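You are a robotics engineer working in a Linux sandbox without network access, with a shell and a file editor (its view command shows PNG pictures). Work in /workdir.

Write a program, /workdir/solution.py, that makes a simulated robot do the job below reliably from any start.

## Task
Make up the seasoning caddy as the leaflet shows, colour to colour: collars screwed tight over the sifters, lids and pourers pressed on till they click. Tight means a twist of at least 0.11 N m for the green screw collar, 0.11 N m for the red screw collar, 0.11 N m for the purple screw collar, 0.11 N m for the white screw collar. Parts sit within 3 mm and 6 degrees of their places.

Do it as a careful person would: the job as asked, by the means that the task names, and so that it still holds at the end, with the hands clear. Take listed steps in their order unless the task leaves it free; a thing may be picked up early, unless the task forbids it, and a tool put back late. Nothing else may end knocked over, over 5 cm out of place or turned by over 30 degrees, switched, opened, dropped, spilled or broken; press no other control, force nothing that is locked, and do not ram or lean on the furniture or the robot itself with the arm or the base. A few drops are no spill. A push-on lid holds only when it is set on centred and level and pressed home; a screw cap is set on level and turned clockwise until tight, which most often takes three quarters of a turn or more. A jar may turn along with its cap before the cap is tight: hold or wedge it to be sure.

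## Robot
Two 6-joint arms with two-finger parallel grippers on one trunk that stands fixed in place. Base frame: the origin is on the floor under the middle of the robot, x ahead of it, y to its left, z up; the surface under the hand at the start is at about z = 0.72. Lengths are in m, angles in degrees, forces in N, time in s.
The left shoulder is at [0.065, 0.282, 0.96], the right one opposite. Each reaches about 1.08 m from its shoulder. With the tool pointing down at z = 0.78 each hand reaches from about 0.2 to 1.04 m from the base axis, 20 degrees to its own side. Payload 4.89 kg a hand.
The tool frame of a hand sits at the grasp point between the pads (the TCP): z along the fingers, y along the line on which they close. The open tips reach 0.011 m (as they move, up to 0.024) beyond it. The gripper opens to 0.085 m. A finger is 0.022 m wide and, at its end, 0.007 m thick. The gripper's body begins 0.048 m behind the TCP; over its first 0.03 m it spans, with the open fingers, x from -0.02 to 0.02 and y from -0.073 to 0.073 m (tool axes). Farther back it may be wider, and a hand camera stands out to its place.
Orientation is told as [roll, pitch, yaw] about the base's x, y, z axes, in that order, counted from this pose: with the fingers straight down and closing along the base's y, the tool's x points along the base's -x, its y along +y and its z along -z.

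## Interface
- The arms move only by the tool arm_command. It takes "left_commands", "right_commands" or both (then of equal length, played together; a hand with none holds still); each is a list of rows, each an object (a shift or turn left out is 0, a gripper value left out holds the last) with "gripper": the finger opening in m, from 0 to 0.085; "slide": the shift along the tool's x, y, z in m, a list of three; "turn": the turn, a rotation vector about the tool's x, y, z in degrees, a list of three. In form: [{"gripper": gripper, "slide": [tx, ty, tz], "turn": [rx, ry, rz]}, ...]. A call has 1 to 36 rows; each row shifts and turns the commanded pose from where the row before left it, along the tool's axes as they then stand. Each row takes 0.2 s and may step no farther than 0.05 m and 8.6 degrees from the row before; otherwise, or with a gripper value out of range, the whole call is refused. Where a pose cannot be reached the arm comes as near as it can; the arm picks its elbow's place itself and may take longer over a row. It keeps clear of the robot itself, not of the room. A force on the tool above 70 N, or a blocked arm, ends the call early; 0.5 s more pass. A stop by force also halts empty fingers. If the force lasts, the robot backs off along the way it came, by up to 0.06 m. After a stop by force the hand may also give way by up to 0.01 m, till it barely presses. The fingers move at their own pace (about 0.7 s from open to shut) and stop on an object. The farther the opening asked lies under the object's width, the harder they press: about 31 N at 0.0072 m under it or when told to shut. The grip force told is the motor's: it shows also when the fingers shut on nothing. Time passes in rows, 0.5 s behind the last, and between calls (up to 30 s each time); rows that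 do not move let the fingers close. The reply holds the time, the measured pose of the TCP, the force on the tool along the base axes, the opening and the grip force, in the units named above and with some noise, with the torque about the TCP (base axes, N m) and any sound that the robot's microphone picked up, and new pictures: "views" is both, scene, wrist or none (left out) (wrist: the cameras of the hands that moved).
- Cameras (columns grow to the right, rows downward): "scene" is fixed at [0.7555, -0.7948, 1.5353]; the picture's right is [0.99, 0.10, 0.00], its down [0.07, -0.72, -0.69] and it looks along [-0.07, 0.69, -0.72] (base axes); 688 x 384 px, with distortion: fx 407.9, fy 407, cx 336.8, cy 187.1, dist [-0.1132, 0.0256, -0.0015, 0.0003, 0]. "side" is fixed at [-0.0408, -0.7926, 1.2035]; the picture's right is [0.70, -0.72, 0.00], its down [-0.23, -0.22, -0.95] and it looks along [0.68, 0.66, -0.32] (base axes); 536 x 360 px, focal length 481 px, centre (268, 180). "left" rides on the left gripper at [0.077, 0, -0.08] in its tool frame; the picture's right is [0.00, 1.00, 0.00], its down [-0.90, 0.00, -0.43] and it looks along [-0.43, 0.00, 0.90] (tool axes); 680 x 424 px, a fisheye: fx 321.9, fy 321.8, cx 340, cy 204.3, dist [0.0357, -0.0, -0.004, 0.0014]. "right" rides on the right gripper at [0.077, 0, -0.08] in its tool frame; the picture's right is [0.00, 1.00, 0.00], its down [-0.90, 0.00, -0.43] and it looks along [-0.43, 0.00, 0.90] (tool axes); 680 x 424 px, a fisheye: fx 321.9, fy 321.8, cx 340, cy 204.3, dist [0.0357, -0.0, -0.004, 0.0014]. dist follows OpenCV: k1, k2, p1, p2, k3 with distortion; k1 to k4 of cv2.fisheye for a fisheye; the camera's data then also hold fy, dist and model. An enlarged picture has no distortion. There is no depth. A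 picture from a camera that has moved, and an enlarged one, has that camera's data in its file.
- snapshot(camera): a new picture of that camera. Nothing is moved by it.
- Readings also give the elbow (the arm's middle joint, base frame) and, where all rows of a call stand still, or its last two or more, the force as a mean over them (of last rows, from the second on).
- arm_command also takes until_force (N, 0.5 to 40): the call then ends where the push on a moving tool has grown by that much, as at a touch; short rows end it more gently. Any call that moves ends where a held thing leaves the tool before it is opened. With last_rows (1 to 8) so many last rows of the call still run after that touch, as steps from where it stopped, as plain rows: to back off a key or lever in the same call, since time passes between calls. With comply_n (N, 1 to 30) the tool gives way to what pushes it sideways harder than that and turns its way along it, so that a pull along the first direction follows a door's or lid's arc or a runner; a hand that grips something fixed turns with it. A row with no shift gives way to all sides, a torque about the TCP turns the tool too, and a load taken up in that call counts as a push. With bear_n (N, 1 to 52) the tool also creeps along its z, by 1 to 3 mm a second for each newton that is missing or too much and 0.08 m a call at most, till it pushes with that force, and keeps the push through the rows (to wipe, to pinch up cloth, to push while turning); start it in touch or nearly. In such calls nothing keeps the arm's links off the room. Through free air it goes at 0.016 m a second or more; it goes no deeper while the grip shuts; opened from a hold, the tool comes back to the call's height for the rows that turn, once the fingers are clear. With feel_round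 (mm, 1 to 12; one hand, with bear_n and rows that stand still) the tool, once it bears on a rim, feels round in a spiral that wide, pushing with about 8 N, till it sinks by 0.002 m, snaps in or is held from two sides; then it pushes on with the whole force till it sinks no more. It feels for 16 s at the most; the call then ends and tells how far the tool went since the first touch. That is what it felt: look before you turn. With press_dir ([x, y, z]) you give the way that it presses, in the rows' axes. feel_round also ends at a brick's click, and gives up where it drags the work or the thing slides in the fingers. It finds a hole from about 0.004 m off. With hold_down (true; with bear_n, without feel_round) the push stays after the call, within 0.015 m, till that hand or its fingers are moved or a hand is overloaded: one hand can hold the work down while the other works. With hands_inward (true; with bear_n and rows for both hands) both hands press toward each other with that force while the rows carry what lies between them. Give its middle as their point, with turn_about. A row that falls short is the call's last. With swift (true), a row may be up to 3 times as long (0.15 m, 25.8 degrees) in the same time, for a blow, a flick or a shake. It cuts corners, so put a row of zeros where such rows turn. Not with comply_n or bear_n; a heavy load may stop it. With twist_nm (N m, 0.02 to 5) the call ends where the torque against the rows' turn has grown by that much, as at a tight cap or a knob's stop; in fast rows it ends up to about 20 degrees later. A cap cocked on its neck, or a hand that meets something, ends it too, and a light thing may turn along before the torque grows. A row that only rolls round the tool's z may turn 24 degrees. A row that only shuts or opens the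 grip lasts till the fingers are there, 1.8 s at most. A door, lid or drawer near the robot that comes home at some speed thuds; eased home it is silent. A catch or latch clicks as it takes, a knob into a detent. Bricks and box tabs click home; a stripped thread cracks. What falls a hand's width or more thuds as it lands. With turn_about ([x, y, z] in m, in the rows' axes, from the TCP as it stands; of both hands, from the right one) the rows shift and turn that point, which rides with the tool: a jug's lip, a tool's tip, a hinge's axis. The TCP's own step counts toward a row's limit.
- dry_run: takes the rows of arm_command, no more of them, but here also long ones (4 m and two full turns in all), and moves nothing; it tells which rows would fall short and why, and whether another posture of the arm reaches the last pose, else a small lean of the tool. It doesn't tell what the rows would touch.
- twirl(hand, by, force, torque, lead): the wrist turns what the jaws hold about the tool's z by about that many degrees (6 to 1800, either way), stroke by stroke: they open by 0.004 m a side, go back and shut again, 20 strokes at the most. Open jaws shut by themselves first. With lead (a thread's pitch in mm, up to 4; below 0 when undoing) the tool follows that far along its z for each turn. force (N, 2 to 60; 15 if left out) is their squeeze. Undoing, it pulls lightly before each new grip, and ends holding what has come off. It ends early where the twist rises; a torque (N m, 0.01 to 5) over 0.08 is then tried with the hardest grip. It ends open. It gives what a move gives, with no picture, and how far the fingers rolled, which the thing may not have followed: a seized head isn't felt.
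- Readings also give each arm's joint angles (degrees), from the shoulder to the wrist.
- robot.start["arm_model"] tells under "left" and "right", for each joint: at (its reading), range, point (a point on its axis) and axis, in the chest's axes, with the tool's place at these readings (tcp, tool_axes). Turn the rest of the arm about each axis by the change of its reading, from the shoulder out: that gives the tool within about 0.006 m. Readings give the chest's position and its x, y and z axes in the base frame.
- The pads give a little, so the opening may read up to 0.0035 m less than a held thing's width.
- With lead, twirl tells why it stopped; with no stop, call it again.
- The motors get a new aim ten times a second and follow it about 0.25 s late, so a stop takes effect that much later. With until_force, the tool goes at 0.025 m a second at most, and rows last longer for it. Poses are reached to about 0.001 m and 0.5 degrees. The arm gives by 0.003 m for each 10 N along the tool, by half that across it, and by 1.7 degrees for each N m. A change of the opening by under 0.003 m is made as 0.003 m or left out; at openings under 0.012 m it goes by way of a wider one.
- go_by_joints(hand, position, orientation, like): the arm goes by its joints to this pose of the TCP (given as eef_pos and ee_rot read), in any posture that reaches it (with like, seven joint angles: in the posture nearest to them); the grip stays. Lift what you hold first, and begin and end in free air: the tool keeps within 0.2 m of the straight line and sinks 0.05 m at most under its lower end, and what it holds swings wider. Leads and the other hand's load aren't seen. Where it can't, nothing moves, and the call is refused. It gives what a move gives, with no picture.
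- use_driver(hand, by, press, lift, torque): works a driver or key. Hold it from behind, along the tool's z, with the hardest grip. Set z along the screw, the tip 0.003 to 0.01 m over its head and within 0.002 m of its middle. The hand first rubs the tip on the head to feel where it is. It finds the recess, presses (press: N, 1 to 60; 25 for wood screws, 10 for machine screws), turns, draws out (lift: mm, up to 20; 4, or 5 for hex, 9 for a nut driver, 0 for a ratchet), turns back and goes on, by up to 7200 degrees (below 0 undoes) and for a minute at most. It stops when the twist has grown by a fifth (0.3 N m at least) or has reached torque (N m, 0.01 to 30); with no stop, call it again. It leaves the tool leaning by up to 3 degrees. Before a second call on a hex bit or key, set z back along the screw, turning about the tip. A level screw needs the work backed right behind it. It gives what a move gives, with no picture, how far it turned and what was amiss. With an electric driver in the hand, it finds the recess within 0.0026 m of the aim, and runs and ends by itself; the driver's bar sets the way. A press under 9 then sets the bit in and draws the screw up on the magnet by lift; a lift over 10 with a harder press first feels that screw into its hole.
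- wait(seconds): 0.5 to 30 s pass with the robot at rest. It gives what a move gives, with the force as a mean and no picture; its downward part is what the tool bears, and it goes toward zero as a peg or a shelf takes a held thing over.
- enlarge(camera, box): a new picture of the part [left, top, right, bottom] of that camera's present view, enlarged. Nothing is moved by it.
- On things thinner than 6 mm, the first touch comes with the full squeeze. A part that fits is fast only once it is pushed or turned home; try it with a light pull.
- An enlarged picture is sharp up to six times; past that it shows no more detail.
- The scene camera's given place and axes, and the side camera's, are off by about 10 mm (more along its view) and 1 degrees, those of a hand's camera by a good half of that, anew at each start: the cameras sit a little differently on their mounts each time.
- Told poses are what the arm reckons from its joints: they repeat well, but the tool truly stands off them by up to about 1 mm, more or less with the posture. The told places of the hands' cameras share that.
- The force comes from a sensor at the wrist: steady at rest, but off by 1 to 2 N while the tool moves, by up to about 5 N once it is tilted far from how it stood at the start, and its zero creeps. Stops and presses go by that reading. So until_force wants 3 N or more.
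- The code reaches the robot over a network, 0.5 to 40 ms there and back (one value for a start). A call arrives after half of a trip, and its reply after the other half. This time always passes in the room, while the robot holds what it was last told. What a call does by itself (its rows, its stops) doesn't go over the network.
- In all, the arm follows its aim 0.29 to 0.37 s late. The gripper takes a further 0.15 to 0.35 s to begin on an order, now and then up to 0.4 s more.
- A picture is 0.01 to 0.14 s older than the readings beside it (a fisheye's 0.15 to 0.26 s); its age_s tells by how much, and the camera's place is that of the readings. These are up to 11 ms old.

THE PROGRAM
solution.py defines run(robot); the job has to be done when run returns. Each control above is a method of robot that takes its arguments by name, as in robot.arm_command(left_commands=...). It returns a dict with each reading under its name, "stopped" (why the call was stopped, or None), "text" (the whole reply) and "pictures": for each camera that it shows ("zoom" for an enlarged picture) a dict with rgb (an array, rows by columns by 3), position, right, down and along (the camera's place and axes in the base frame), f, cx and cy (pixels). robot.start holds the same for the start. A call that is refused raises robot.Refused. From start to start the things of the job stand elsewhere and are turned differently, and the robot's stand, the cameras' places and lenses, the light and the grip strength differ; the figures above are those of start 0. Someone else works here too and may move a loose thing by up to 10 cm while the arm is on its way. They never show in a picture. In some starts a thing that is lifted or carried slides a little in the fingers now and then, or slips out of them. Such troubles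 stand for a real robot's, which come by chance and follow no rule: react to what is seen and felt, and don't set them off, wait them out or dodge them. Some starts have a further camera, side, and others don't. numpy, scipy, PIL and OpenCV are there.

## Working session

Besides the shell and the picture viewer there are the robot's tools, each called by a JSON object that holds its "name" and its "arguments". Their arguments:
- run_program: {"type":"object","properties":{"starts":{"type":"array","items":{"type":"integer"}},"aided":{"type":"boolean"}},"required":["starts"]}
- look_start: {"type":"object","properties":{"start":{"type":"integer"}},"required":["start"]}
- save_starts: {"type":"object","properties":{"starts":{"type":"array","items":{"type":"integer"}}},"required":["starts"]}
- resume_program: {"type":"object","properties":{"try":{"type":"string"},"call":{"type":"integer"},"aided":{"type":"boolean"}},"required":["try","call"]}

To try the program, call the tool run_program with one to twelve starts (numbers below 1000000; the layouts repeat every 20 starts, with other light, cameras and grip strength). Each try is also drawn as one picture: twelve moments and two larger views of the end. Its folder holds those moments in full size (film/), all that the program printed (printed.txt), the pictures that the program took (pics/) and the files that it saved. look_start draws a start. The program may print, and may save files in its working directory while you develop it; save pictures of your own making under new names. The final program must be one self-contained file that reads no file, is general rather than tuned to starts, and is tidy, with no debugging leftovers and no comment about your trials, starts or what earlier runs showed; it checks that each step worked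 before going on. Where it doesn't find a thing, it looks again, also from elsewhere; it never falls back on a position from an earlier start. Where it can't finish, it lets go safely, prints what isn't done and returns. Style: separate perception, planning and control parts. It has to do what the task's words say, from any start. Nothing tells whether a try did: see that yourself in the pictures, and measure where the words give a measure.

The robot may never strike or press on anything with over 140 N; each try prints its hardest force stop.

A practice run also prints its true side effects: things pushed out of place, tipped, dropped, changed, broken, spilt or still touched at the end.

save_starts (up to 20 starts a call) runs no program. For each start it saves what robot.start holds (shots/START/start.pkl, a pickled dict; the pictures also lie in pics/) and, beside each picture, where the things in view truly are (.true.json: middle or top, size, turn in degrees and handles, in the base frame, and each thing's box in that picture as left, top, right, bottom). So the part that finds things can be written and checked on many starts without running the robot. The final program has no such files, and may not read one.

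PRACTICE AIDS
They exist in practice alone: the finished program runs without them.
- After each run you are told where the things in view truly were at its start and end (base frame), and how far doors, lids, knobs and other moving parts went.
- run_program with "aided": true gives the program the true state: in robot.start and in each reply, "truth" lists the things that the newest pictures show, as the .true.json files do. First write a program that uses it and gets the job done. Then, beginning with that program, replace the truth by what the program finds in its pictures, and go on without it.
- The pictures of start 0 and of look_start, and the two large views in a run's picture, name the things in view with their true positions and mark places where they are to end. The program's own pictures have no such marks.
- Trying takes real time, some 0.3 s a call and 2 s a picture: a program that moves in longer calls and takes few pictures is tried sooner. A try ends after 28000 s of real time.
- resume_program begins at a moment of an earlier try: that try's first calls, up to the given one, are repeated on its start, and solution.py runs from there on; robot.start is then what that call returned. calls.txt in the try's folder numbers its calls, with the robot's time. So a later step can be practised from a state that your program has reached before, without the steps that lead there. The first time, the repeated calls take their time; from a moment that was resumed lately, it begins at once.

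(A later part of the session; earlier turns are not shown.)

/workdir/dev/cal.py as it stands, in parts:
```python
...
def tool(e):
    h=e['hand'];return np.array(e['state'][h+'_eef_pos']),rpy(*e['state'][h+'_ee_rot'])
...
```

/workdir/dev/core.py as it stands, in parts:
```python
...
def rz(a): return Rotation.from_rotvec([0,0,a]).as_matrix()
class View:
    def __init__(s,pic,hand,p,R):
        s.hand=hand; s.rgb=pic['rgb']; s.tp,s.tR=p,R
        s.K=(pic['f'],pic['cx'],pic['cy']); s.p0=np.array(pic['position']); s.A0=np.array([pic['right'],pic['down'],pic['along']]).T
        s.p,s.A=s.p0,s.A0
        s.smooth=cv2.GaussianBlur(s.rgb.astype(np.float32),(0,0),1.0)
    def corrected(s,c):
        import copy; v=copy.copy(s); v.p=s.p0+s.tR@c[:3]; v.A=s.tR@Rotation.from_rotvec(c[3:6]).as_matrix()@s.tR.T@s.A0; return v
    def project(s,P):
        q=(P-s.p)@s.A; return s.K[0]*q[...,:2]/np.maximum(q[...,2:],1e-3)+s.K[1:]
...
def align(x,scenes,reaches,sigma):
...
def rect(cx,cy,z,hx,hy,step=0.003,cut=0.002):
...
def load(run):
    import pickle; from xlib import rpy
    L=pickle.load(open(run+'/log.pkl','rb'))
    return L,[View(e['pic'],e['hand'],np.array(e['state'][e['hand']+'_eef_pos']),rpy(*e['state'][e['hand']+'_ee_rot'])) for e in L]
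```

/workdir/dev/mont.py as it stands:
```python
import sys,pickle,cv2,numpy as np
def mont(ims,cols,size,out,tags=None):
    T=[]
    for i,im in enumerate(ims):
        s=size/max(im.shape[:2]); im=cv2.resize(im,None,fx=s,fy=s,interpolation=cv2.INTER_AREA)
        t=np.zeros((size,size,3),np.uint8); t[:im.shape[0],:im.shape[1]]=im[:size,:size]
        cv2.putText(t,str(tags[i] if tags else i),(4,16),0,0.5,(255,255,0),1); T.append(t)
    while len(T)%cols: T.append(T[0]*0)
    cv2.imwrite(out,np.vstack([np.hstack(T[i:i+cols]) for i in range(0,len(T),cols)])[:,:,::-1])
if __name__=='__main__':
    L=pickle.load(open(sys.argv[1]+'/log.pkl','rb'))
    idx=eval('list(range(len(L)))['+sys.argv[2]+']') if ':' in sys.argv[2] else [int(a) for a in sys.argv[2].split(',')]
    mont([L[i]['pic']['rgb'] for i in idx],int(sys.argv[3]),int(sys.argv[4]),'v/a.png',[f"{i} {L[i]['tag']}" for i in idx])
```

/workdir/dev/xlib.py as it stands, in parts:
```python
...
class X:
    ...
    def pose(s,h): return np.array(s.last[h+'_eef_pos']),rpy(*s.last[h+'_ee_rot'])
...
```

View /workdir/v/a.png

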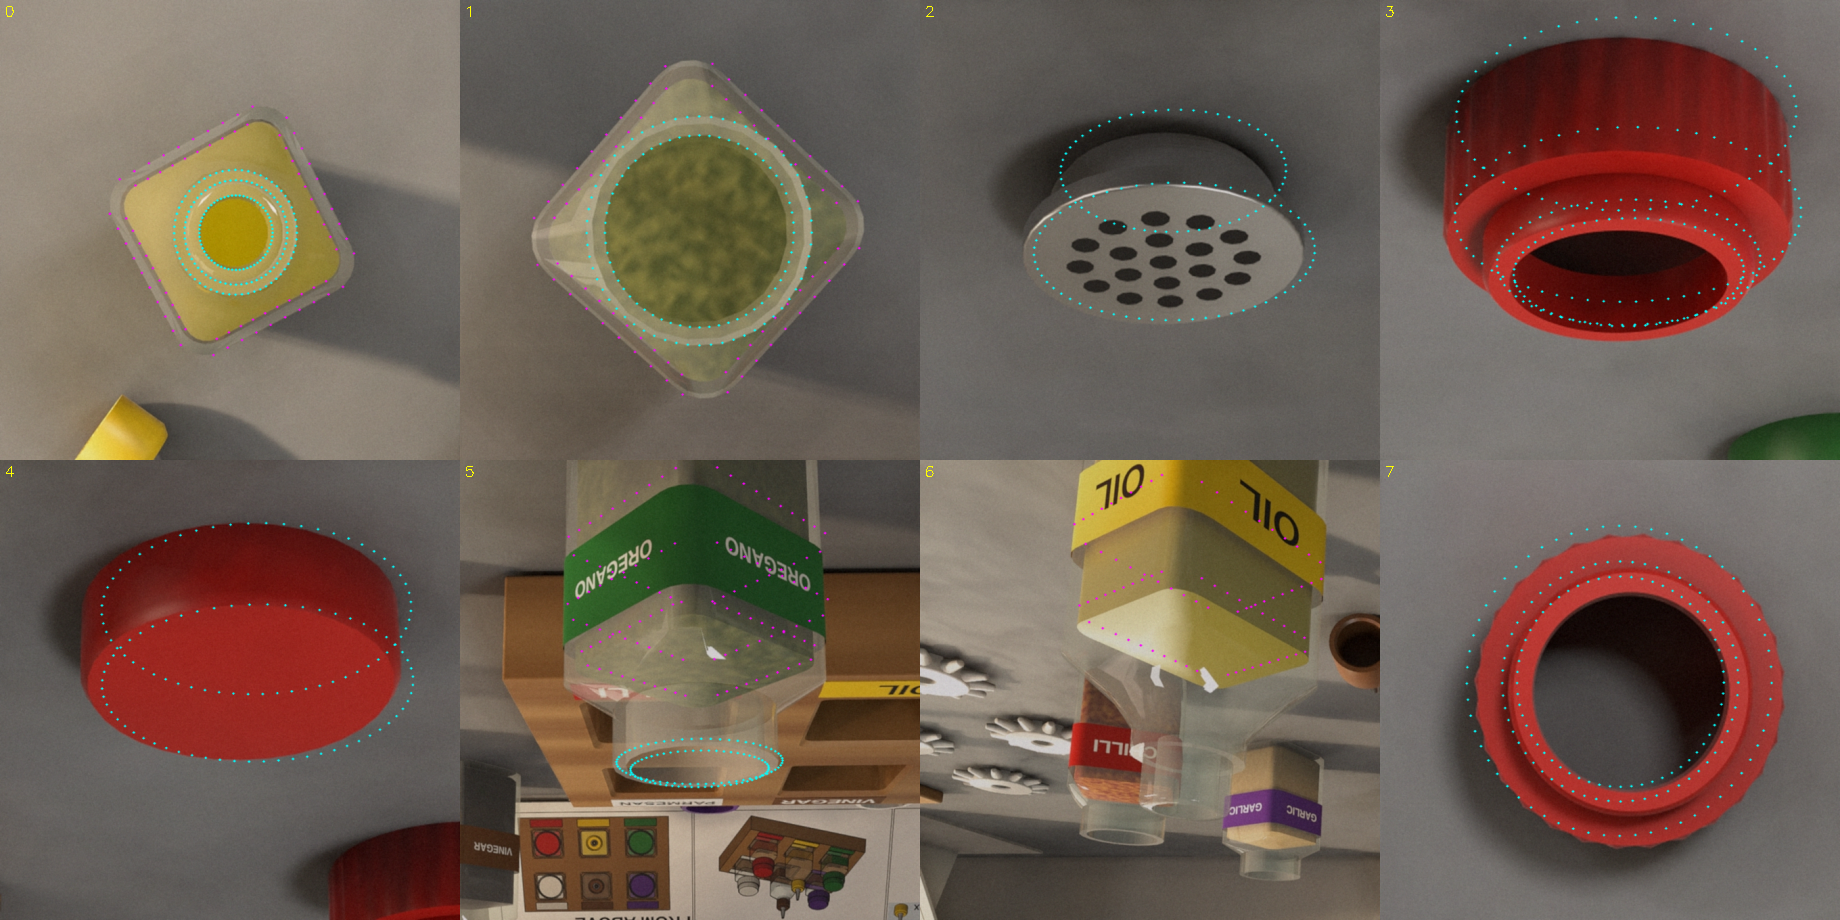

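```bash
cd /workdir; cat > dev/m3.py <<'E'
from core import *
from mont import mont
L,V=load('runs/003_start1'); c=np.r_[np.array([-0.75,-4.0,-1.06])/1000,np.radians([-0.8,-0.17,-0.06])]
V=[v.corrected(c) for v in V]
for v in V: v.smooth=cv2.GaussianBlur(v.rgb.astype(np.float32),(0,0),1.5)
def circ(x,y,z,R,n=60):
    a=np.linspace(0,2*np.pi,n,endpoint=False); return np.c_[x+R*np.cos(a),y+R*np.sin(a),a*0+z],np.c_[-np.sin(a),np.cos(a),a*0]
ims={i:V[i].rgb.copy() for i in range(len(V))}
def draw(i,P,col=(0,255,255)):
    for u in V[i].project(P): cv2.circle(ims[i],tuple(np.round(u*16).astype(int)),20,col,-1,cv2.LINE_AA,4)
def fit(name,idx,xy,feats,yaw=0):
    # feats: (kind,z,R,near,sz,sR)
    n=len(idx)
    def sc(p):
        out=[]
        for k,i in enumerate(idx):
            x,y=p[2*k:2*k+2]
            for j,f in enumerate(feats):
                z,R=p[2*n+1+2*j:2*n+3+2*j]/1000; z+=0.72
                if f[0]=='c': P,T=circ(x,y,z,R)
                else:
                    P,T=rect(0,0,z,R,R,10,0.006);Q=rz(np.radians(p[2*n]));P,T=P@Q.T+[x,y,0],T@Q.T
                N=np.cross(T,[0,0,1]); N*=np.sign(((P-[x,y,0])*N).sum(1))[:,None]
                d=((V[i].p-P)*N).sum(1)
                out.append((V[i],P,T,d>0 if f[3]==1 else d<0 if f[3]==-1 else d*0+1))
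        return out
    p=np.r_[list(xy)*n,yaw,np.ravel([f[1:3] for f in feats])]
    p,r,w=align(p,sc,[40,30,20,14,10],[.003]*2*n+[2]+[1e-4]*2*len(feats))
    p,r,w=align(p,sc,[14,10,8,6,4,3],[.003]*2*n+[2]+list(np.ravel([f[4:] for f in feats])+1e-4))
    print(name,np.round(p[:2*n]*1000,1),p[2*n].round(1),np.round(p[2*n+1:].reshape(-1,2),2).tolist(),np.median(abs(r[w>0.2])).round(2))
    for v,P,T,w in sc(p): draw(V.index(v),P[w>0])
fit('sifter',[6,7],(0.4,0.161),[('c',11,19,0,0,1),('c',0,15,1,1,1)])
fit('lid',[4,9],(0.475,0.043),[('c',11,21,0,0,1),('c',0,21.5,1,1,1)])
fit('collar',[5,8],(0.545,0.112),[('c',22,14.7,0,0,1),('c',22,17.5,0,0,1),('c',16,23.2,0,1,1),('c',0,23.3,1,0,1),('c',16,18,1,1,1)])
fit('jar',[3,10],(0.51,-0.171),[('c',86,15.7,0,0,1),('c',86,18.8,0,0,1),('s',59,21.8,0,2,1),('s',48,24.2,1,2,0),('s',28,24.2,1,3,0)],-132)
fit('oil',[2,11],(0.439,-0.296),[('c',126,7.45,0,0,1),('c',126,10.45,0,0,1),('s',76,21.8,0,2,1),('s',54,24.2,1,2,0),('s',88,24,0,2,0)],-62)
k=[2,3,7,8,9,10,11,5]
mont([ims[i] for i in k],4,460,'v/a.png')
E
python3 dev/m3.py
```

```text
sifter [400.2 161.6 403.4 161.2] 0.0 [[11.0, 18.63], [0.79, 14.02]] 0.45
lid [474.7  44.1 475.7  41.4] 0.0 [[11.0, 20.73], [-0.08, 21.63]] 0.78
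collar [546.7 113.9 550.4 112.8] 0.0 [[22.0, 14.47], [22.0, 17.26], [15.89, 23.03], [-0.0, 23.69], [15.85, 18.1]] 0.34
jar [ 510.4 -171.1  515.3 -172. ] -132.0 [[86.0, 15.88], [86.0, 18.94], [61.6, 21.75], [46.61, 24.2], [22.76, 24.2]] 0.76
oil [ 439.4 -296.7  443.2 -298.6] -62.4 [[126.0, 7.44], [126.0, 9.57], [79.05, 21.77], [59.26, 24.2], [89.58, 24.0]] 0.49
```

View /workdir/v/a.png

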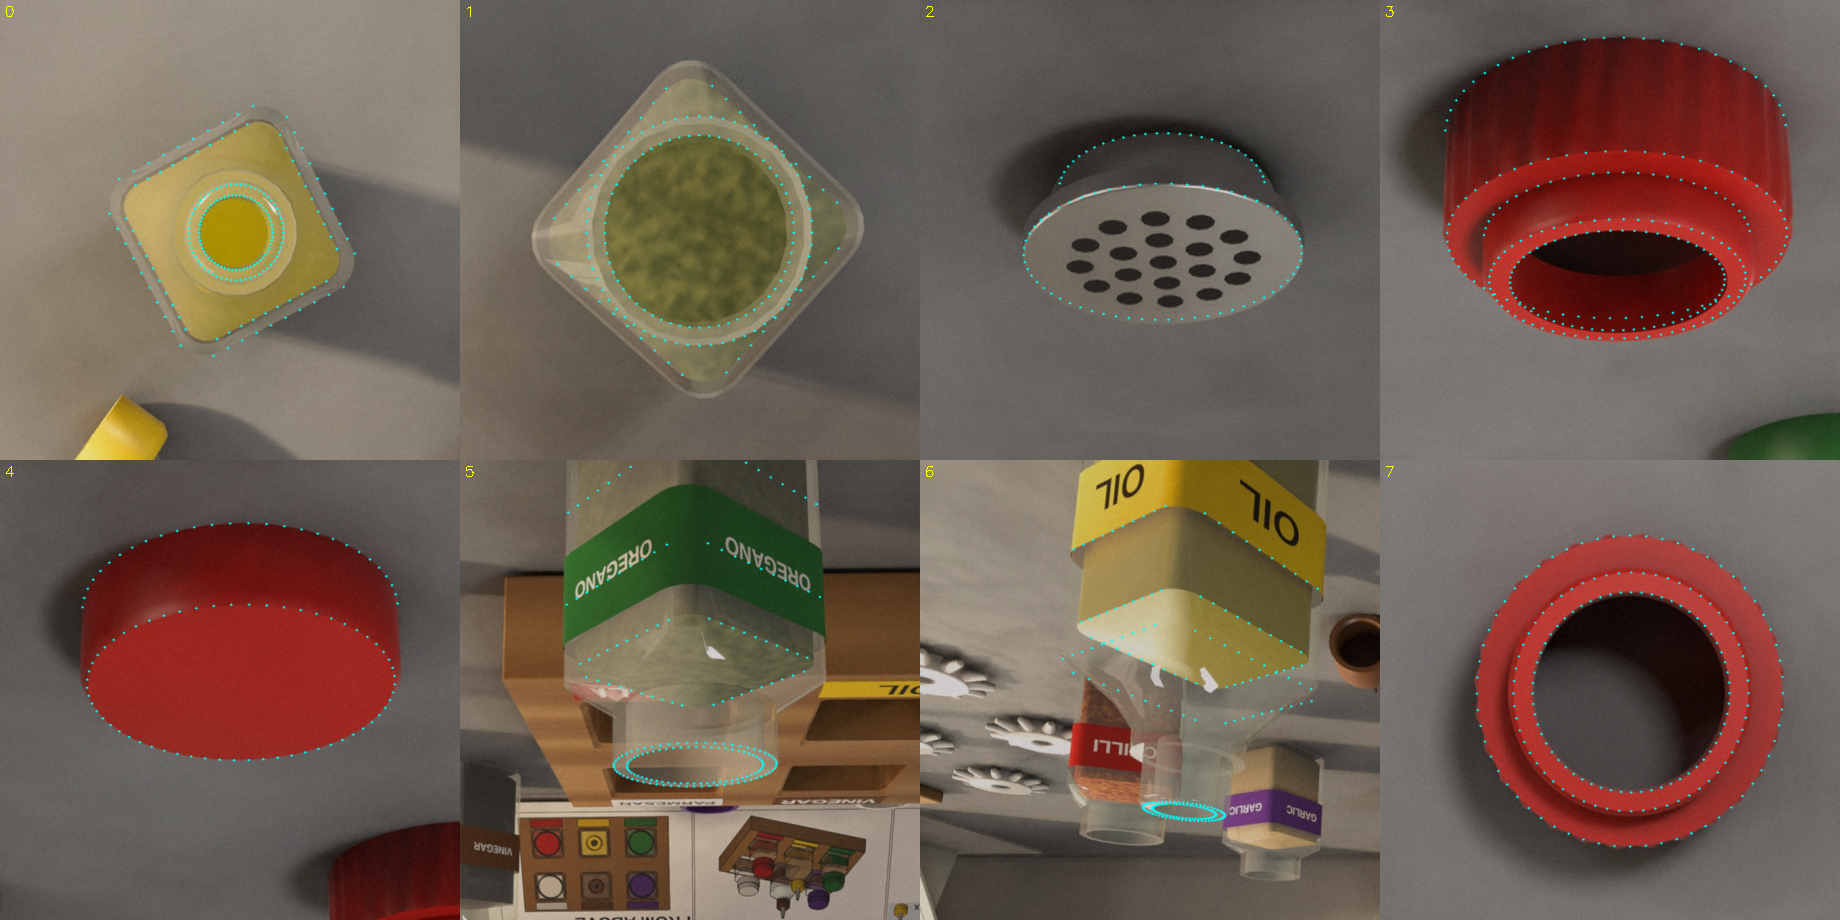

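```bash
mkdir -p /workdir/src; cd /workdir
cat > src/00_head.py <<'E'
"""Makes up the seasoning caddy in the leaflet's order.

Jars go into their pockets, then come sifters, screw collars and lids, then the cruets and their pourers.
The file has five parts: what the things look like, perception, planning, control, and the job itself.
Lengths are in metres and angles in radians unless a name or a robot call says otherwise.
"""
import copy
import itertools
from dataclasses import dataclass, field

import cv2
import numpy as np
from scipy.optimize import least_squares, linear_sum_assignment
from scipy.spatial.transform import Rotation

E
cat > src/10_things.py <<'E'
# ======================================================================================================================
# The things
# ======================================================================================================================

TABLE = 0.72
UP = np.array([0.0, 0.0, 1.0])
WORK_AREA = (0.18, -0.70, 1.02, 0.42)  # least x, least y, greatest x, greatest y

CADDY_HALF = (0.131, 0.089)
CADDY_HEIGHT = 0.038
POCKET_PITCH = (0.082, 0.041)
POCKET_HALF = 0.0253
POCKET_FLOOR = 0.008
TAG_ROW = 0.0785
TAG_HALF = (0.028, 0.007)
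POCKETS = {"purple": (-1, 1), "brown": (0, 1), "white": (1, 1), "green": (-1, -1), "yellow": (0, -1), "red": (1, -1)}

SHAKER_COLOURS = ("white", "purple", "red", "green")
CRUET_COLOURS = ("brown", "yellow")
PAINT = {"white": (225, 225, 222), "purple": (105, 58, 150), "red": (200, 48, 42), "green": (52, 130, 66),
         "yellow": (226, 192, 45), "brown": (135, 84, 50), "oak": (180, 125, 75), "grey": (130, 130, 130)}


@dataclass(frozen=True)
class Shape:
    """A kind of part as it stands upright, measured from the middle of its foot.

    A contour is (square or not, height, half width, side); side 1 shows only toward the camera, 0 shows all round.
    """
    height: float
    radius: float
    contours: tuple
    colours: tuple
    square: bool = False


SHAPES = {
    "jar": Shape(0.086, 0.024, ((False, 0.086, 0.0159, 0), (False, 0.086, 0.0189, 0), (True, 0.0616, 0.02175, 0),
                                (True, 0.053, 0.0242, 1), (True, 0.034, 0.0242, 1)), SHAKER_COLOURS, True),
    "cruet": Shape(0.126, 0.024, ((False, 0.126, 0.00745, 0), (False, 0.126, 0.0105, 0), (True, 0.079, 0.02175, 0),
                                  (True, 0.059, 0.0242, 1), (True, 0.037, 0.0242, 1)), CRUET_COLOURS, True),
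    "sifter": Shape(0.011, 0.019, ((False, 0.011, 0.0187, 0),), ("grey",)),
    "collar": Shape(0.022, 0.0235, ((False, 0.022, 0.0145, 0), (False, 0.022, 0.0173, 0), (False, 0.016, 0.023, 0),
                                    (False, 0.0, 0.0235, 1)), SHAKER_COLOURS),
    "lid": Shape(0.011, 0.0215, ((False, 0.011, 0.0209, 0), (False, 0.0, 0.0215, 1)), SHAKER_COLOURS),
    "pourer": Shape(0.0485, 0.014, ((False, 0.0202, 0.0118, 0), (False, 0.0177, 0.014, 0), (False, 0.0, 0.014, 1)),
                    CRUET_COLOURS),
}
POURER_CAP = 0.0202


def unit(v):
    return v / np.linalg.norm(v, axis=-1, keepdims=True)


def turn(axis, angle):
    """The rotation matrix about an axis, given by its letter or as a unit vector."""
    axis = np.eye(3)["xyz".index(axis)] if isinstance(axis, str) else axis
    return Rotation.from_rotvec(axis * angle).as_matrix()


def wrap(angle, period=2 * np.pi):
    return (angle + period / 2) % period - period / 2


@dataclass
class Pose:
    p: np.ndarray
    R: np.ndarray = field(default_factory=lambda: np.eye(3))

    @staticmethod
    def flat(x, y, z=TABLE, yaw=0.0):
        return Pose(np.array([x, y, z], float), turn("z", yaw))

    @property
    def yaw(self):
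        return np.arctan2(-self.R[0, 1], self.R[1, 1])

    def __matmul__(self, other):
        return Pose(self.p + self.R @ other.p, self.R @ other.R)

    def inverse(self):
        return Pose(-self.R.T @ self.p, self.R.T)

    def to_world(self, points):
        return np.asarray(points) @ self.R.T + self.p

    def to_local(self, points):
        return (np.asarray(points) - self.p) @ self.R

    def shifted(self, shift):
        return Pose(self.p + shift, self.R)

    def nudged(self, step):
        """Shifted by step[:3] and turned by step[3:], both along its own axes."""
        return self @ Pose(np.asarray(step[:3], float), Rotation.from_rotvec(step[3:6]).as_matrix())


@dataclass(eq=False)
class Thing:
    kind: str
    colour: str
    pose: Pose
    score: float = 0.0

    @property
    def shape(self):
        return SHAPES[self.kind]

    @property
    def lying(self):
        return self.pose.R[2, 2] < 0.5

    @property
    def middle(self):
        return self.pose.to_world(UP * (POURER_CAP if self.kind == "pourer" else self.shape.height) / 2)

    def __str__(self):
        return self.kind if self.kind == "sifter" else f"{self.colour} {self.kind}"


def lying_pose(x, y, heading):
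    """The pose of a pourer on its side with its cap's middle at x, y and its spout toward the heading."""
    R = turn("z", heading) @ turn("y", np.pi / 2)
    return Pose(np.array([x, y, TABLE + SHAPES["pourer"].radius]) - R[:, 2] * POURER_CAP / 2, R)


def pocket_pose(caddy, colour):
    column, row = POCKETS[colour]
    return caddy @ Pose(np.array([column * POCKET_PITCH[0], row * POCKET_PITCH[1], POCKET_FLOOR]))


def hand_boxes(opening):
    """The hand as boxes (low corner, high corner) in the tool frame; the first four are the fingers."""
    half = opening / 2
    tip = fingertip(opening)
    right = [((-0.011, half, tip - 0.032), (0.011, half + 0.009, tip)),
             ((-0.014, half - 0.004, tip - 0.052), (0.014, half + 0.024, tip - 0.032)),
             ((-0.020, 0.0, -0.095), (0.020, max(half + 0.032, 0.066), tip - 0.048))]
    boxes = []
    for low, high in right:
        boxes += [(low, high), ((low[0], -high[1], low[2]), (high[0], -low[1], high[2]))]
    boxes += [((-0.056, -0.040, -0.21), (0.040, 0.040, -0.075)), ((0.040, -0.016, -0.125), (0.102, 0.016, -0.075))]
    return np.array(boxes)


def fingertip(opening):
    """How far the fingertips reach beyond the TCP: their linkage carries them forward as they close."""
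    return np.sqrt(0.0575 ** 2 - (opening / 2 - 0.0057) ** 2) - 0.033


E
cat > src/20_views.py <<'E'
# ======================================================================================================================
# Perception: pictures and edge fitting
# ======================================================================================================================

class View:
    """An enlarged picture of a hand's camera, with the camera's pose and a mask of what the fingers hide."""

    def __init__(self, picture, hand, tool, opening):
        self.hand, self.tool, self.opening = hand, tool, opening
        self.rgb = picture["rgb"]
        self.focus, self.centre = picture["f"], np.array([picture["cx"], picture["cy"]])
        axes = np.array([picture["right"], picture["down"], picture["along"]], float).T
        self.told = Pose(np.array(picture["position"], float), axes)
        self.camera = self.told
        self.smooth = cv2.GaussianBlur(self.rgb.astype(np.float32), (0, 0), 1.2)
        self.clear = self.finger_mask(0.010)

    def mounted(self, error):
        """This view with its camera moved on its mount by a shift and a turn along the tool's axes."""
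        view = copy.copy(self)
        R = self.tool.R
        view.camera = Pose(self.told.p + R @ error[:3], Rotation.from_rotvec(R @ error[3:]).as_matrix() @ self.told.R)
        return view

    def calibrated(self, error):
        view = self.mounted(error)
        view.clear = view.finger_mask(0.0008)
        return view

    def finger_mask(self, margin):
        mask = np.ones(self.rgb.shape[:2], np.uint8)
        for low, high in hand_boxes(self.opening)[:4]:
            corners = np.array(list(itertools.product(*zip(low - margin, high + margin))))
            hull = cv2.convexHull(self.project(self.tool.to_world(corners)).clip(-2e4, 2e4).astype(np.int32))
            cv2.fillConvexPoly(mask, hull, 0)
        mask[:3] = mask[-3:] = mask[:, :3] = mask[:, -3:] = 0
        return mask

    def project(self, points):
        local = self.camera.to_local(points)
        return self.focus * local[..., :2] / np.maximum(local[..., 2:], 1e-3) + self.centre

    def rays(self, pixels):
        slope = (np.asarray(pixels) - self.centre) / self.focus
        return unit(np.concatenate([slope, np.ones_like(slope[..., :1])], -1) @ self.camera.R.T)

    def colours(self, pixels):
        return cv2.remap(self.smooth, pixels.astype(np.float32), None, cv2.INTER_LINEAR, None, cv2.BORDER_REPLICATE)

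    def sees(self, pixels):
        return cv2.remap(self.clear, pixels.astype(np.float32), None, cv2.INTER_NEAREST) > 0

    def pixels_per_metre(self, point):
        return self.focus / self.camera.to_local(point)[2]


@dataclass
class Edges:
    """Points on the edges of a model, their directions, and how much each one counts."""
    points: np.ndarray
    tangents: np.ndarray
    weights: np.ndarray

    @staticmethod
    def joined(parts):
        return Edges(*(np.concatenate([getattr(part, name) for part in parts])
                       for name in ("points", "tangents", "weights")))

    def placed(self, pose):
        return Edges(pose.to_world(self.points), self.tangents @ pose.R.T, self.weights)


def line_edges(start, end, count):
    start, end = np.asarray(start, float), np.asarray(end, float)
    return Edges(np.linspace(start, end, count), np.tile(unit(end - start), (count, 1)), np.ones(count))


def rectangle_edges(middle, half_x, half_y, corner, count):
    sides = []
    for sign in (-1, 1):
        sides.append(line_edges((corner - half_x, sign * half_y, 0), (half_x - corner, sign * half_y, 0), count))
        sides.append(line_edges((sign * half_x, corner - half_y, 0), (sign * half_x, half_y - corner, 0), count))
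    return Edges.joined(sides).placed(Pose(np.asarray(middle, float)))


def contour_edges(square, height, half):
    if square:
        return rectangle_edges(UP * height, half, half, 0.006, 14)
    angles = np.linspace(0, 2 * np.pi, 56, endpoint=False)
    outward = np.stack([np.cos(angles), np.sin(angles), 0 * angles], 1)
    return Edges(outward * half + UP * height, np.cross(UP, outward), np.ones(len(angles)))


def flank_edges(eye, low, high, low_radius, high_radius):
    """The two outlines of a cone about the z axis, as seen from the eye."""
    lines = []
    for sign in (-1, 1):
        spread = np.arccos(min(1.0, low_radius / np.hypot(eye[0], eye[1])))
        angle = np.arctan2(eye[1], eye[0]) + sign * spread
        outward = np.array([np.cos(angle), np.sin(angle), 0])
        lines.append(line_edges(outward * low_radius + UP * low, outward * high_radius + UP * high, 14))
    return Edges.joined(lines)


def part_edges(kind, pose, view, above=-1.0):
    """The edges of a part that a view can show; contours lower than `above` are taken as hidden."""
    eye = pose.to_local(view.camera.p)
    parts = []
    for square, height, half, side in SHAPES[kind].contours:
        if height < above:
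            continue
        edges = contour_edges(square, height, half)
        outward = np.cross(edges.tangents, UP)
        outward *= np.sign((outward * edges.points).sum(1))[:, None]
        facing = (unit(eye - edges.points) * outward).sum(1) > 0.08
        end_on = eye[2] < height if side else eye[2] > height
        edges.weights = 1.0 * (facing | end_on)
        parts.append(edges)
    if kind == "pourer":
        parts += [flank_edges(eye, 0.002, 0.016, 0.014, 0.014), flank_edges(eye, 0.028, 0.047, 0.0037, 0.0022)]
    return Edges.joined(parts).placed(pose)


def caddy_edges():
    tags = [rectangle_edges((column * POCKET_PITCH[0], row * TAG_ROW, CADDY_HEIGHT + 0.0004), *TAG_HALF, 0.002, 9)
            for column, row in POCKETS.values()]
    return Edges.joined(tags + [rectangle_edges(UP * CADDY_HEIGHT, *CADDY_HALF, 0.004, 24)])


def nearest_edges(view, edges, reach):
    """Searches across each projected model edge. Returns the picture's edge points, their normals and weights."""
    pixels = view.project(edges.points)
    along = unit(view.project(edges.points + 1e-4 * edges.tangents) - pixels + 1e-9)
    across = along[:, ::-1] * (1, -1)
    offsets = np.arange(-round(reach) - 2, round(reach) + 3.0)
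    line = pixels[:, None] + offsets[:, None] * across[:, None]
    profile = sum(view.colours(line + step * along[:, None]) for step in (-2.5, 0, 2.5)) / 3
    slope = np.linalg.norm(profile[:, 2:] - profile[:, :-2], axis=2)
    before, here, after, offsets = slope[:, :-2], slope[:, 1:-1], slope[:, 2:], offsets[2:-2]
    peaks = here * (here >= before) * (here >= after)
    best = np.argmax(np.sqrt(peaks) * np.exp(-(offsets / reach) ** 2), axis=1)
    a, b, c, peak = (values[np.arange(len(best)), best] for values in (before, here, after, peaks))
    shift = offsets[best] + np.clip(0.5 * (a - c) / np.minimum(a - 2 * b + c, -1e-6), -0.5, 0.5)
    found = pixels + shift[:, None] * across
    counts = edges.weights * (view.sees(pixels[None]) & view.sees(found[None]))[0]
    return found, across, counts * peak ** 2 / (peak ** 2 + 16), counts


def align(scene, spreads, reaches):
    """Finds the parameters, near zero by their spreads, at which the model's edges lie on the pictures' edges.

    scene(parameters) gives pairs of a view and the edges in it. The reaches, in metres, narrow the search step by
    step. Also returns the share of the model's visible edges that the pictures bear out.
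    """
    spreads = np.asarray(spreads, float)
    free = np.flatnonzero(spreads)
    x = np.zeros(len(spreads))
    for reach in reaches:
        pairs = scene(x)
        scales = [view.pixels_per_metre(edges.points.mean(0)) for view, edges in pairs]
        spans = [float(np.clip(reach * scale, 2, 60)) for scale in scales]
        found, across, weights, counts = map(np.concatenate, zip(*(
            nearest_edges(view, edges, span) for (view, edges), span in zip(pairs, spans))))
        spans = np.repeat(spans, [len(edges.points) for _, edges in pairs])

        def gaps(parameters):
            pixels = np.concatenate([view.project(edges.points) for view, edges in scene(parameters)])
            return ((pixels - found) * across).sum(1) / (0.3 * spans)

        gap = gaps(x)
        slopes = np.stack([(gaps(x + 0.01 * step) - gap) / 0.01 for step in np.diag(spreads)[free]], 1)
        step = np.zeros(len(free))
        for _ in range(6):
            trust = weights / (1 + (gap + slopes @ step) ** 2)
            step = -np.linalg.solve(slopes.T @ (trust[:, None] * slopes) + np.eye(len(free)),
                                    slopes.T @ (trust * gap) + x[free] / spreads[free])
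        x[free] += step * spreads[free]
    borne_out = weights * (abs(gap + slopes @ step) < 1.5)
    return x, borne_out.sum() / max(counts.sum(), 30)


E
cat > src/30_caddy.py <<'E'
# ======================================================================================================================
# Perception: the table as seen from above
# ======================================================================================================================

class Plan:
    """A grid over a part of the table on which pictures are laid out; columns run along x and rows along y."""

    def __init__(self, area, step):
        self.origin, self.step = np.array(area[:2], float), step
        xs, ys = (np.arange(area[i], area[i + 2], step, dtype=np.float32) for i in (0, 1))
        self.x, self.y = np.meshgrid(xs, ys)

    def layers(self, views, height):
        """For each view: the window of the grid that it covers, its picture there at this height, and where it holds."""
        for view in views:
            side = len(view.rgb)
            rays = view.rays(np.array([[0, 0], [side, 0], [0, side], [side, side]]))
            drop = view.camera.p[2] - TABLE - height
            corners = view.camera.p[:2] + rays[:, :2] * (drop / np.maximum(-rays[:, 2:], 0.2))
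            low = np.maximum((corners.min(0) - self.origin) / self.step, 0).astype(int)
            high = np.minimum((corners.max(0) - self.origin) / self.step, self.x.shape[::-1]).astype(int)
            if (high - low).min() < 8:
                continue
            window = np.s_[low[1]:high[1], low[0]:high[0]]
            x, y = self.x[window], self.y[window]
            pixels = view.project(np.dstack([x, y, np.full_like(x, TABLE + height)]))
            steep = np.hypot(x - view.camera.p[0], y - view.camera.p[1]) < 1.15 * drop
            yield window, view.colours(pixels), view.sees(pixels) & steep

    def mean(self, views, height, measure):
        """The mean over the views of measure(picture), and the number of views behind each cell."""
        total, count = None, np.zeros(self.x.shape, np.float32)
        for window, picture, valid in self.layers(views, height):
            values = measure(picture)
            if total is None:
                total = np.zeros(self.x.shape + values.shape[2:], np.float32)
            total[window] += values * valid[..., None]
            count[window] += valid
        return total / np.maximum(count, 1)[..., None], count

    def place(self, row, column):
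        return float(self.x[row, column]), float(self.y[row, column])


def around(point, reach):
    return point[0] - reach, point[1] - reach, point[0] + reach, point[1] + reach


def tint(rgb):
    """Redness, yellowness and lightness on a log scale, so that the first two hardly change with the light."""
    red, green, blue = np.moveaxis(np.log(np.asarray(rgb, np.float32) + 12), -1, 0)
    return np.stack([red - green, (red + green) / 2 - blue, (red + green + blue) / 3], -1)


def table_tint(view):
    """The tint of the greyest half of a picture, which carries the camera's colour cast."""
    tints = tint(view.smooth[::8, ::8]).reshape(-1, 3)
    chroma = np.hypot(tints[:, 0], tints[:, 1])
    return np.median(tints[chroma <= np.median(chroma)], axis=0)


def caddy_template(yaw, step):
    """The caddy's tints from above with a rim of table round it, and the mask of that patch."""
    grid = np.arange(-round(0.17 / step), round(0.17 / step) + 1) * step
    x, y, _ = np.moveaxis(np.dstack([*np.meshgrid(grid, grid), np.zeros((len(grid),) * 2)]) @ turn("z", yaw), -1, 0)
    picture = np.full(x.shape + (3,), PAINT["grey"], np.float32)
    picture[(abs(x) < CADDY_HALF[0]) & (abs(y) < CADDY_HALF[1])] = PAINT["oak"]
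    for colour, (column, row) in POCKETS.items():
        aside = abs(x - column * POCKET_PITCH[0])
        picture[(aside < POCKET_HALF) & (abs(y - row * POCKET_PITCH[1]) < POCKET_HALF)] = 0.5 * np.array(PAINT[colour])
        picture[(aside < TAG_HALF[0]) & (abs(y - row * TAG_ROW) < TAG_HALF[1])] = PAINT[colour]
    mask = (abs(x) < CADDY_HALF[0] + 0.012) & (abs(y) < CADDY_HALF[1] + 0.012)
    tints = tint(picture)
    tints = (tints - tints[mask].mean(0)) * mask[..., None] * (1, 1, 0.5)
    return (tints / np.linalg.norm(tints)).astype(np.float32), mask.astype(np.float32)


def match_caddy(views, area, yaws, step):
    """The caddy's rough pose by its colours, and the correlation of the match."""
    plan = Plan(area, step)
    tints, count = plan.mean(views, CADDY_HEIGHT, tint)
    tints = (tints - np.median(tints[count > 0], axis=0)) * (count > 0)[..., None] * np.float32((1, 1, 0.5))
    best = (-1.0, None)
    for yaw in yaws:
        template, mask = caddy_template(yaw, step)
        product = sum(cv2.filter2D(tints[..., c], -1, template[..., c], borderType=0) for c in range(3))
        sums = cv2.filter2D(tints, -1, mask, borderType=0)
        power = cv2.filter2D((tints ** 2).sum(2), -1, mask, borderType=0) - (sums ** 2).sum(2) / mask.sum()
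        score = product / np.sqrt(np.maximum(power, 0.02 * mask.sum()))
        cell = np.unravel_index(score.argmax(), score.shape)
        if score[cell] > best[0]:
            best = (float(score[cell]), Pose.flat(*plan.place(*cell), yaw=yaw))
    return best[1], best[0]


def search_caddy(views):
    rough, _ = match_caddy(views, WORK_AREA, np.radians(np.arange(0, 360, 6)), 0.004)
    return match_caddy(views, around(rough.p, 0.19), rough.yaw + np.radians(np.arange(-5, 6)), 0.002)


def fit_caddy(views, guess):
    """The caddy's exact pose from the edges of its top and its name tags."""
    edges = caddy_edges()
    step, quality = align(lambda x: [(view, edges.placed(guess.nudged(x))) for view in views],
                          (0.005, 0.005, 0, 0, 0, 0.03), (0.004, 0.003, 0.002, 0.001, 0.001))
    return guess.nudged(step), quality


def calibrate(views, caddy):
    """Finds how each hand's camera sits on its mount from views of the caddy.

    Returns the mounts' errors by hand, the caddy's pose and the quality of the fit.
    """
    hands = sorted({view.hand for view in views})
    spreads = np.array([0.02, 0.02, 0, 0, 0, 0.05] + [0.005, 0.005, 0.005, 0.01, 0.01, 0.01] * len(hands))
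    edges = caddy_edges()

    def scene(x):
        placed = edges.placed(caddy.nudged(x[:6]))
        errors = dict(zip(hands, x[6:].reshape(-1, 6)))
        return [(view.mounted(errors[view.hand]), placed) for view in views]

    seen = []
    for view in views:
        rough, _ = match_caddy([view], around(caddy.p, 0.19), caddy.yaw + np.radians(np.arange(-3, 4)), 0.002)
        seen.append(view.project(edges.placed(fit_caddy([view], rough)[0]).points[::16]))

    def misfit(scaled):
        gaps = [view.project(placed.points[::16]) - pixels for (view, placed), pixels in zip(scene(scaled * spreads), seen)]
        return np.concatenate([np.ravel(gaps) / 4, scaled])

    first = least_squares(misfit, np.zeros(len(spreads)), loss="soft_l1").x * spreads
    step, quality = align(lambda x: scene(first + x), spreads, (0.004, 0.003, 0.002, 0.0015, 0.001, 0.001))
    x = first + step
    return dict(zip(hands, x[6:].reshape(-1, 6))), caddy.nudged(x[:6]), quality


E
cat > dev/sol.py <<'E'
import glob,pickle,time,sys
exec(''.join(open(f).read() for f in sorted(glob.glob('/workdir/src/*.py'))))
from mont import mont
def rpy(r,p,y): return Rotation.from_euler('xyz',[r,p,y],degrees=True).as_matrix()@np.diag([-1.,1,-1])
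def load(run):
    L=pickle.load(open(run+'/log.pkl','rb'))
    return L,[View(e['pic'],e['hand'],Pose(np.array(e['state'][e['hand']+'_eef_pos']),rpy(*e['state'][e['hand']+'_ee_rot'])),e['state'][e['hand']+'_gripper_width']) for e in L]
def overlay(v,edges,im=None,col=(0,255,255)):
    im=v.rgb.copy() if im is None else im
    u=v.project(edges.points); ok=(edges.weights>0)&v.sees(u[None])[0]
    for a in u[ok]: cv2.circle(im,tuple(np.round(a*16).astype(int)),22,col,-1,cv2.LINE_AA,4)
    return im
E
cat > dev/t1.py <<'E'
from sol import *
out={}
for run in sys.argv[1:]:
    L,V=load(run); t=time.time()
    c,s=search_caddy([v for v,e in zip(V,L) if v.hand=='right' and e['tag']=='survey']); t1=time.time()-t
    corners=c.to_world([[a*.131,b*.089,.038] for a in(-1,1) for b in(-1,1)]+[[0,0,0.038]])
    left=max([v for v in V if v.hand=='left'],key=lambda v:v.sees(v.project(caddy_edges().placed(c).points)[None]).sum())
    vis=left.sees(left.project(caddy_edges().placed(c).points)[None]).mean()
    E,c2,q=calibrate([v for v,e in zip(V,L) if e['tag']=='caddy']+[left],c)
    T=[t for t in L[0]['truth'] if 'caddy' in t['name']][0]
    print(run[-7:],round(s,2),round(q,2),round(vis,2),((c2.p-T['centre'])[:2]*1000).round(1),round(np.degrees(c2.yaw)-T['yaw'],2),{h:np.r_[e[:3]*1000,np.degrees(e[3:])].round(2).tolist() for h,e in E.items()},round(t1,1),round(time.time()-t,1))
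    pickle.dump((E,c2.p,c2.R),open(run+'/cal.pkl','wb'))
E
python3 dev/t1.py runs/005_start?
```

```text
_start0 0.78 0.98 0.71 [ 1.8 -0.5] -0.37 {'left': [-1.91, 4.18, -6.34, -0.67, 0.28, 0.75], 'right': [5.92, 2.78, -3.72, 0.44, -0.13, -0.32]} 1.2 1.8
_start1 0.76 0.96 0.73 [ 2.  -0.3] 0.27 {'left': [2.04, 2.94, -4.51, -0.26, 0.09, 0.29], 'right': [-1.02, -4.32, -0.95, -0.8, -0.13, -0.08]} 1.2 1.8
_start2 0.79 0.85 0.34 [-0.9 -0.4] -0.25 {'left': [0.38, -83.9, 2.52, 0.28, -0.03, -1.68], 'right': [-1.89, 4.41, 2.78, -0.02, 0.25, 0.22]} 1.2 1.8
_start3 0.75 0.97 0.71 [-0.3  0.5] 0.64 {'left': [-0.99, 1.62, 3.83, 0.19, -0.35, -1.02], 'right': [-1.13, 3.14, 8.17, 0.54, 0.33, -0.23]} 1.2 1.7
_start4 0.79 0.97 0.72 [-0.7 -1.5] -0.08 {'left': [-6.09, -8.6, 0.9, -0.16, 0.22, 0.53], 'right': [-2.81, 1.53, 6.25, -0.1, 0.07, -0.26]} 1.2 1.7
_start5 0.8 0.75 0.65 [-0.4 -2.2] 0.35 {'left': [1.69, -2.15, -3.68, -0.27, 0.09, 0.05], 'right': [-9.44, 1.88, 9.37, -0.12, -0.15, 0.0]} 1.2 1.7
_start6 0.74 0.97 0.88 [0.8 1.1] 0.31 {'left': [-3.53, 2.3, -2.12, -0.42, -0.43, -0.46], 'right': [0.59, 1.11, 7.04, 0.23, 0.43, 0.2]} 1.2 1.7
_start7 0.83 0.79 0.49 [-1.2 -0.4] -0.51 {'left': [-30.28, -93.74, 6.01, 0.48, -0.3, -2.78], 'right': [2.59, -2.96, -1.28, -0.08, 0.6, 0.31]} 1.2 1.8
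_start8 0.75 0.95 0.75 [ 1.3 -0.7] 0.18 {'left': [-11.48, -3.76, -4.13, 0.86, 0.27, 0.68], 'right': [-6.57, -3.06, -3.38, -0.97, -0.16, -0.22]} 1.2 1.7
_start9 0.75 0.97 0.76 [ 0.8 -0.6] -0.43 {'left': [-3.04, -4.45, 3.94, -0.46, -0.17, 0.04], 'right': [3.21, -1.13, -1.6, -0.14, 0.29, -0.23]} 1.2 1.7
```

```bash
cd /workdir; python3 - <<'E'
s=open('src/30_caddy.py').read()
a=s.index('def calibrate'); 
s=s[:a]+'''def calibrate(full_views, other_views, caddy):
    """Finds how each hand's camera sits on its mount from views of the caddy; the full views show all of it.

    Returns the mounts' errors by hand, the caddy's pose and the quality of the fit.
    """
    hands = sorted({view.hand for view in full_views})
    spreads = np.array([0.02, 0.02, 0, 0, 0, 0.05] + [0.005, 0.005, 0.005, 0.01, 0.01, 0.01] * len(hands))
    edges = caddy_edges()

    def scene(x, views):
        placed = edges.placed(caddy.nudged(x[:6]))
        errors = dict(zip(hands, x[6:].reshape(-1, 6)))
        return [(view.mounted(errors[view.hand]), placed) for view in views]

    seen = []
    for view in full_views:
        rough, _ = match_caddy([view], around(caddy.p, 0.19), caddy.yaw + np.radians(np.arange(-3, 4)), 0.002)
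        seen.append(view.project(edges.placed(fit_caddy([view], rough)[0]).points[::16]))

    def misfit(scaled):
        pairs = scene(scaled * spreads, full_views)
        gaps = [view.project(placed.points[::16]) - pixels for (view, placed), pixels in zip(pairs, seen)]
        return np.concatenate([np.ravel(gaps) / 4, scaled])

    x = least_squares(misfit, np.zeros(len(spreads)), loss="soft_l1").x * spreads
    for views in (full_views, full_views + other_views):
        step, quality = align(lambda step: scene(x + step, views), spreads, (0.004, 0.003, 0.002, 0.0015, 0.0015))
        x = x + step
    return dict(zip(hands, x[6:].reshape(-1, 6))), caddy.nudged(x[:6]), quality


'''
open('src/30_caddy.py','w').write(s)
E
cat > dev/t1.py <<'E'
from sol import *
for run in sys.argv[1:]:
    L,V=load(run); t=time.time()
    sv=[v for v,e in zip(V,L) if v.hand=='right' and e['tag']=='survey']
    c,s=search_caddy(sv)
    E,c2,q=calibrate([v for v,e in zip(V,L) if e['tag']=='caddy'],sv,c)
    # left camera (offline only): coarse search over its mount shift
    best=None; lv=[v for v in V if v.hand=='left']; ed=caddy_edges().placed(c2)
    for dx in (-0.008,0,0.008):
      for dy in (-0.008,0,0.008):
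        e0=np.array([dx,dy,0,0,0,0]); x,ql=align(lambda x:[(v.mounted(e0+x),ed) for v in lv],[.005]*3+[.01]*3,(.006,.004,.003,.002,.0015,.001))
        if best is None or ql>best[0]: best=(ql,e0+x)
    E['left']=best[1]
    T=[t for t in L[0]['truth'] if 'caddy' in t['name']][0]
    print(run[-7:],round(s,2),round(q,2),round(best[0],2),((c2.p-T['centre'])[:2]*1000).round(1),round(np.degrees(c2.yaw)-T['yaw'],2),{h:np.r_[e[:3]*1000,np.degrees(e[3:])].round(1).tolist() for h,e in E.items()},round(time.time()-t,1))
    pickle.dump((E,c2.p,c2.R),open(run+'/cal.pkl','wb'))
E
python3 dev/t1.py runs/005_start?
cat > dev/t2.py <<'E'
from sol import *
def edge_field(picture):
    logs=np.log(picture+20)
    gx,gy=(cv2.Sobel(logs,-1,*d,scale=1/8) for d in((1,0),(0,1)))
    xx,yy,xy=(gx*gx).sum(2),(gy*gy).sum(2),(gx*gy).sum(2)
    return np.dstack([xx-yy,2*xy,xx+yy])/(xx+yy+0.03**2*3)[...,None]
run=sys.argv[1]; L,V=load(run); E,p,R=pickle.load(open(run+'/cal.pkl','rb'))
V=[v.calibrated(E[v.hand]) for v,e in zip(V,L) if e['tag']=='survey']
plan=Plan(WORK_AREA,0.001); ims=[]
for z in (0.011,0.0616):
    t=time.time(); f,n=plan.mean(V,z,edge_field); print(time.time()-t)
    ims.append(plan.mean(V,z,lambda p:p)[0]); ims.append(np.dstack([np.hypot(f[...,0],f[...,1])*255]*3))
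cv2.imwrite('v/a.png',cv2.resize(np.hstack([i[::-1] for i in (ims[0],ims[1],ims[3])]),None,fx=.78,fy=.78,interpolation=cv2.INTER_AREA)[...,::-1])
E
python3 dev/t2.py runs/005_start3
```

```text
_start0 0.78 0.92 0.8 [ 1.8 -0.5] -0.07 {'right': [5.9, 2.6, -3.8, 0.5, -0.1, -0.6], 'left': [1.6, 6.0, -4.9, -0.4, 0.4, 0.4]} 1.9
_start1 0.76 0.9 0.76 [ 2.  -0.3] -0.03 {'right': [-0.6, -4.2, -0.8, -0.8, -0.2, 0.2], 'left': [4.1, 3.7, -3.7, -0.1, 0.1, 0.6]} 1.9
_start2 0.79 0.93 0.9 [-1.  -0.4] 0.01 {'right': [-1.6, 4.0, 2.8, -0.0, 0.2, -0.0], 'left': [-10.6, -6.2, 10.6, -0.2, 0.3, 0.1]} 1.9
_start3 0.75 0.94 0.91 [-0.3  0.5] -0.01 {'right': [-1.9, 4.5, 7.9, 0.6, 0.5, 0.4], 'left': [-3.0, 1.2, 4.1, 0.2, -0.4, -0.4]} 1.9
_start4 0.79 0.94 0.74 [-0.7 -1.6] -0.34 {'right': [-2.7, 1.4, 6.3, -0.2, 0.0, -0.0], 'left': [-3.5, -7.0, 2.1, 0.1, 0.2, 0.7]} 1.9
_start5 0.8 0.94 0.77 [-0.3 -2.2] 0.04 {'right': [-8.2, 2.5, 10.3, -0.1, -0.4, 0.3], 'left': [4.1, -1.5, -3.2, -0.1, 0.1, 0.3]} 1.9
_start6 0.74 0.94 0.9 [0.8 1.1] -0.22 {'right': [0.7, 1.3, 7.0, 0.1, 0.4, 0.7], 'left': [-4.0, 1.8, -2.2, -0.4, -0.5, -0.0]} 1.9
_start7 0.83 0.92 0.51 [-1.2 -0.4] -0.44 {'right': [2.9, -3.9, -1.1, -0.2, 0.5, 0.2], 'left': [-3.7, -2.5, 10.1, 0.1, 0.4, 0.2]} 2.0
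_start8 0.75 0.96 0.62 [ 1.3 -0.7] -0.0 {'right': [-5.8, -2.6, -3.2, -0.9, -0.3, -0.0], 'left': [-8.2, -8.0, -3.3, 0.3, 0.2, 0.6]} 1.9
_start9 0.75 0.94 0.78 [ 0.8 -0.5] -0.52 {'right': [3.7, -0.3, -1.4, -0.0, 0.2, -0.1], 'left': [-0.0, -3.9, 4.2, -0.4, -0.1, 0.1]} 1.9
0.44609665870666504
0.3366420269012451[ WARN:0@1.466] global loadsave.cpp:1063 imwrite_ Unsupported depth image for selected encoder is fallbacked to CV_8U.
```

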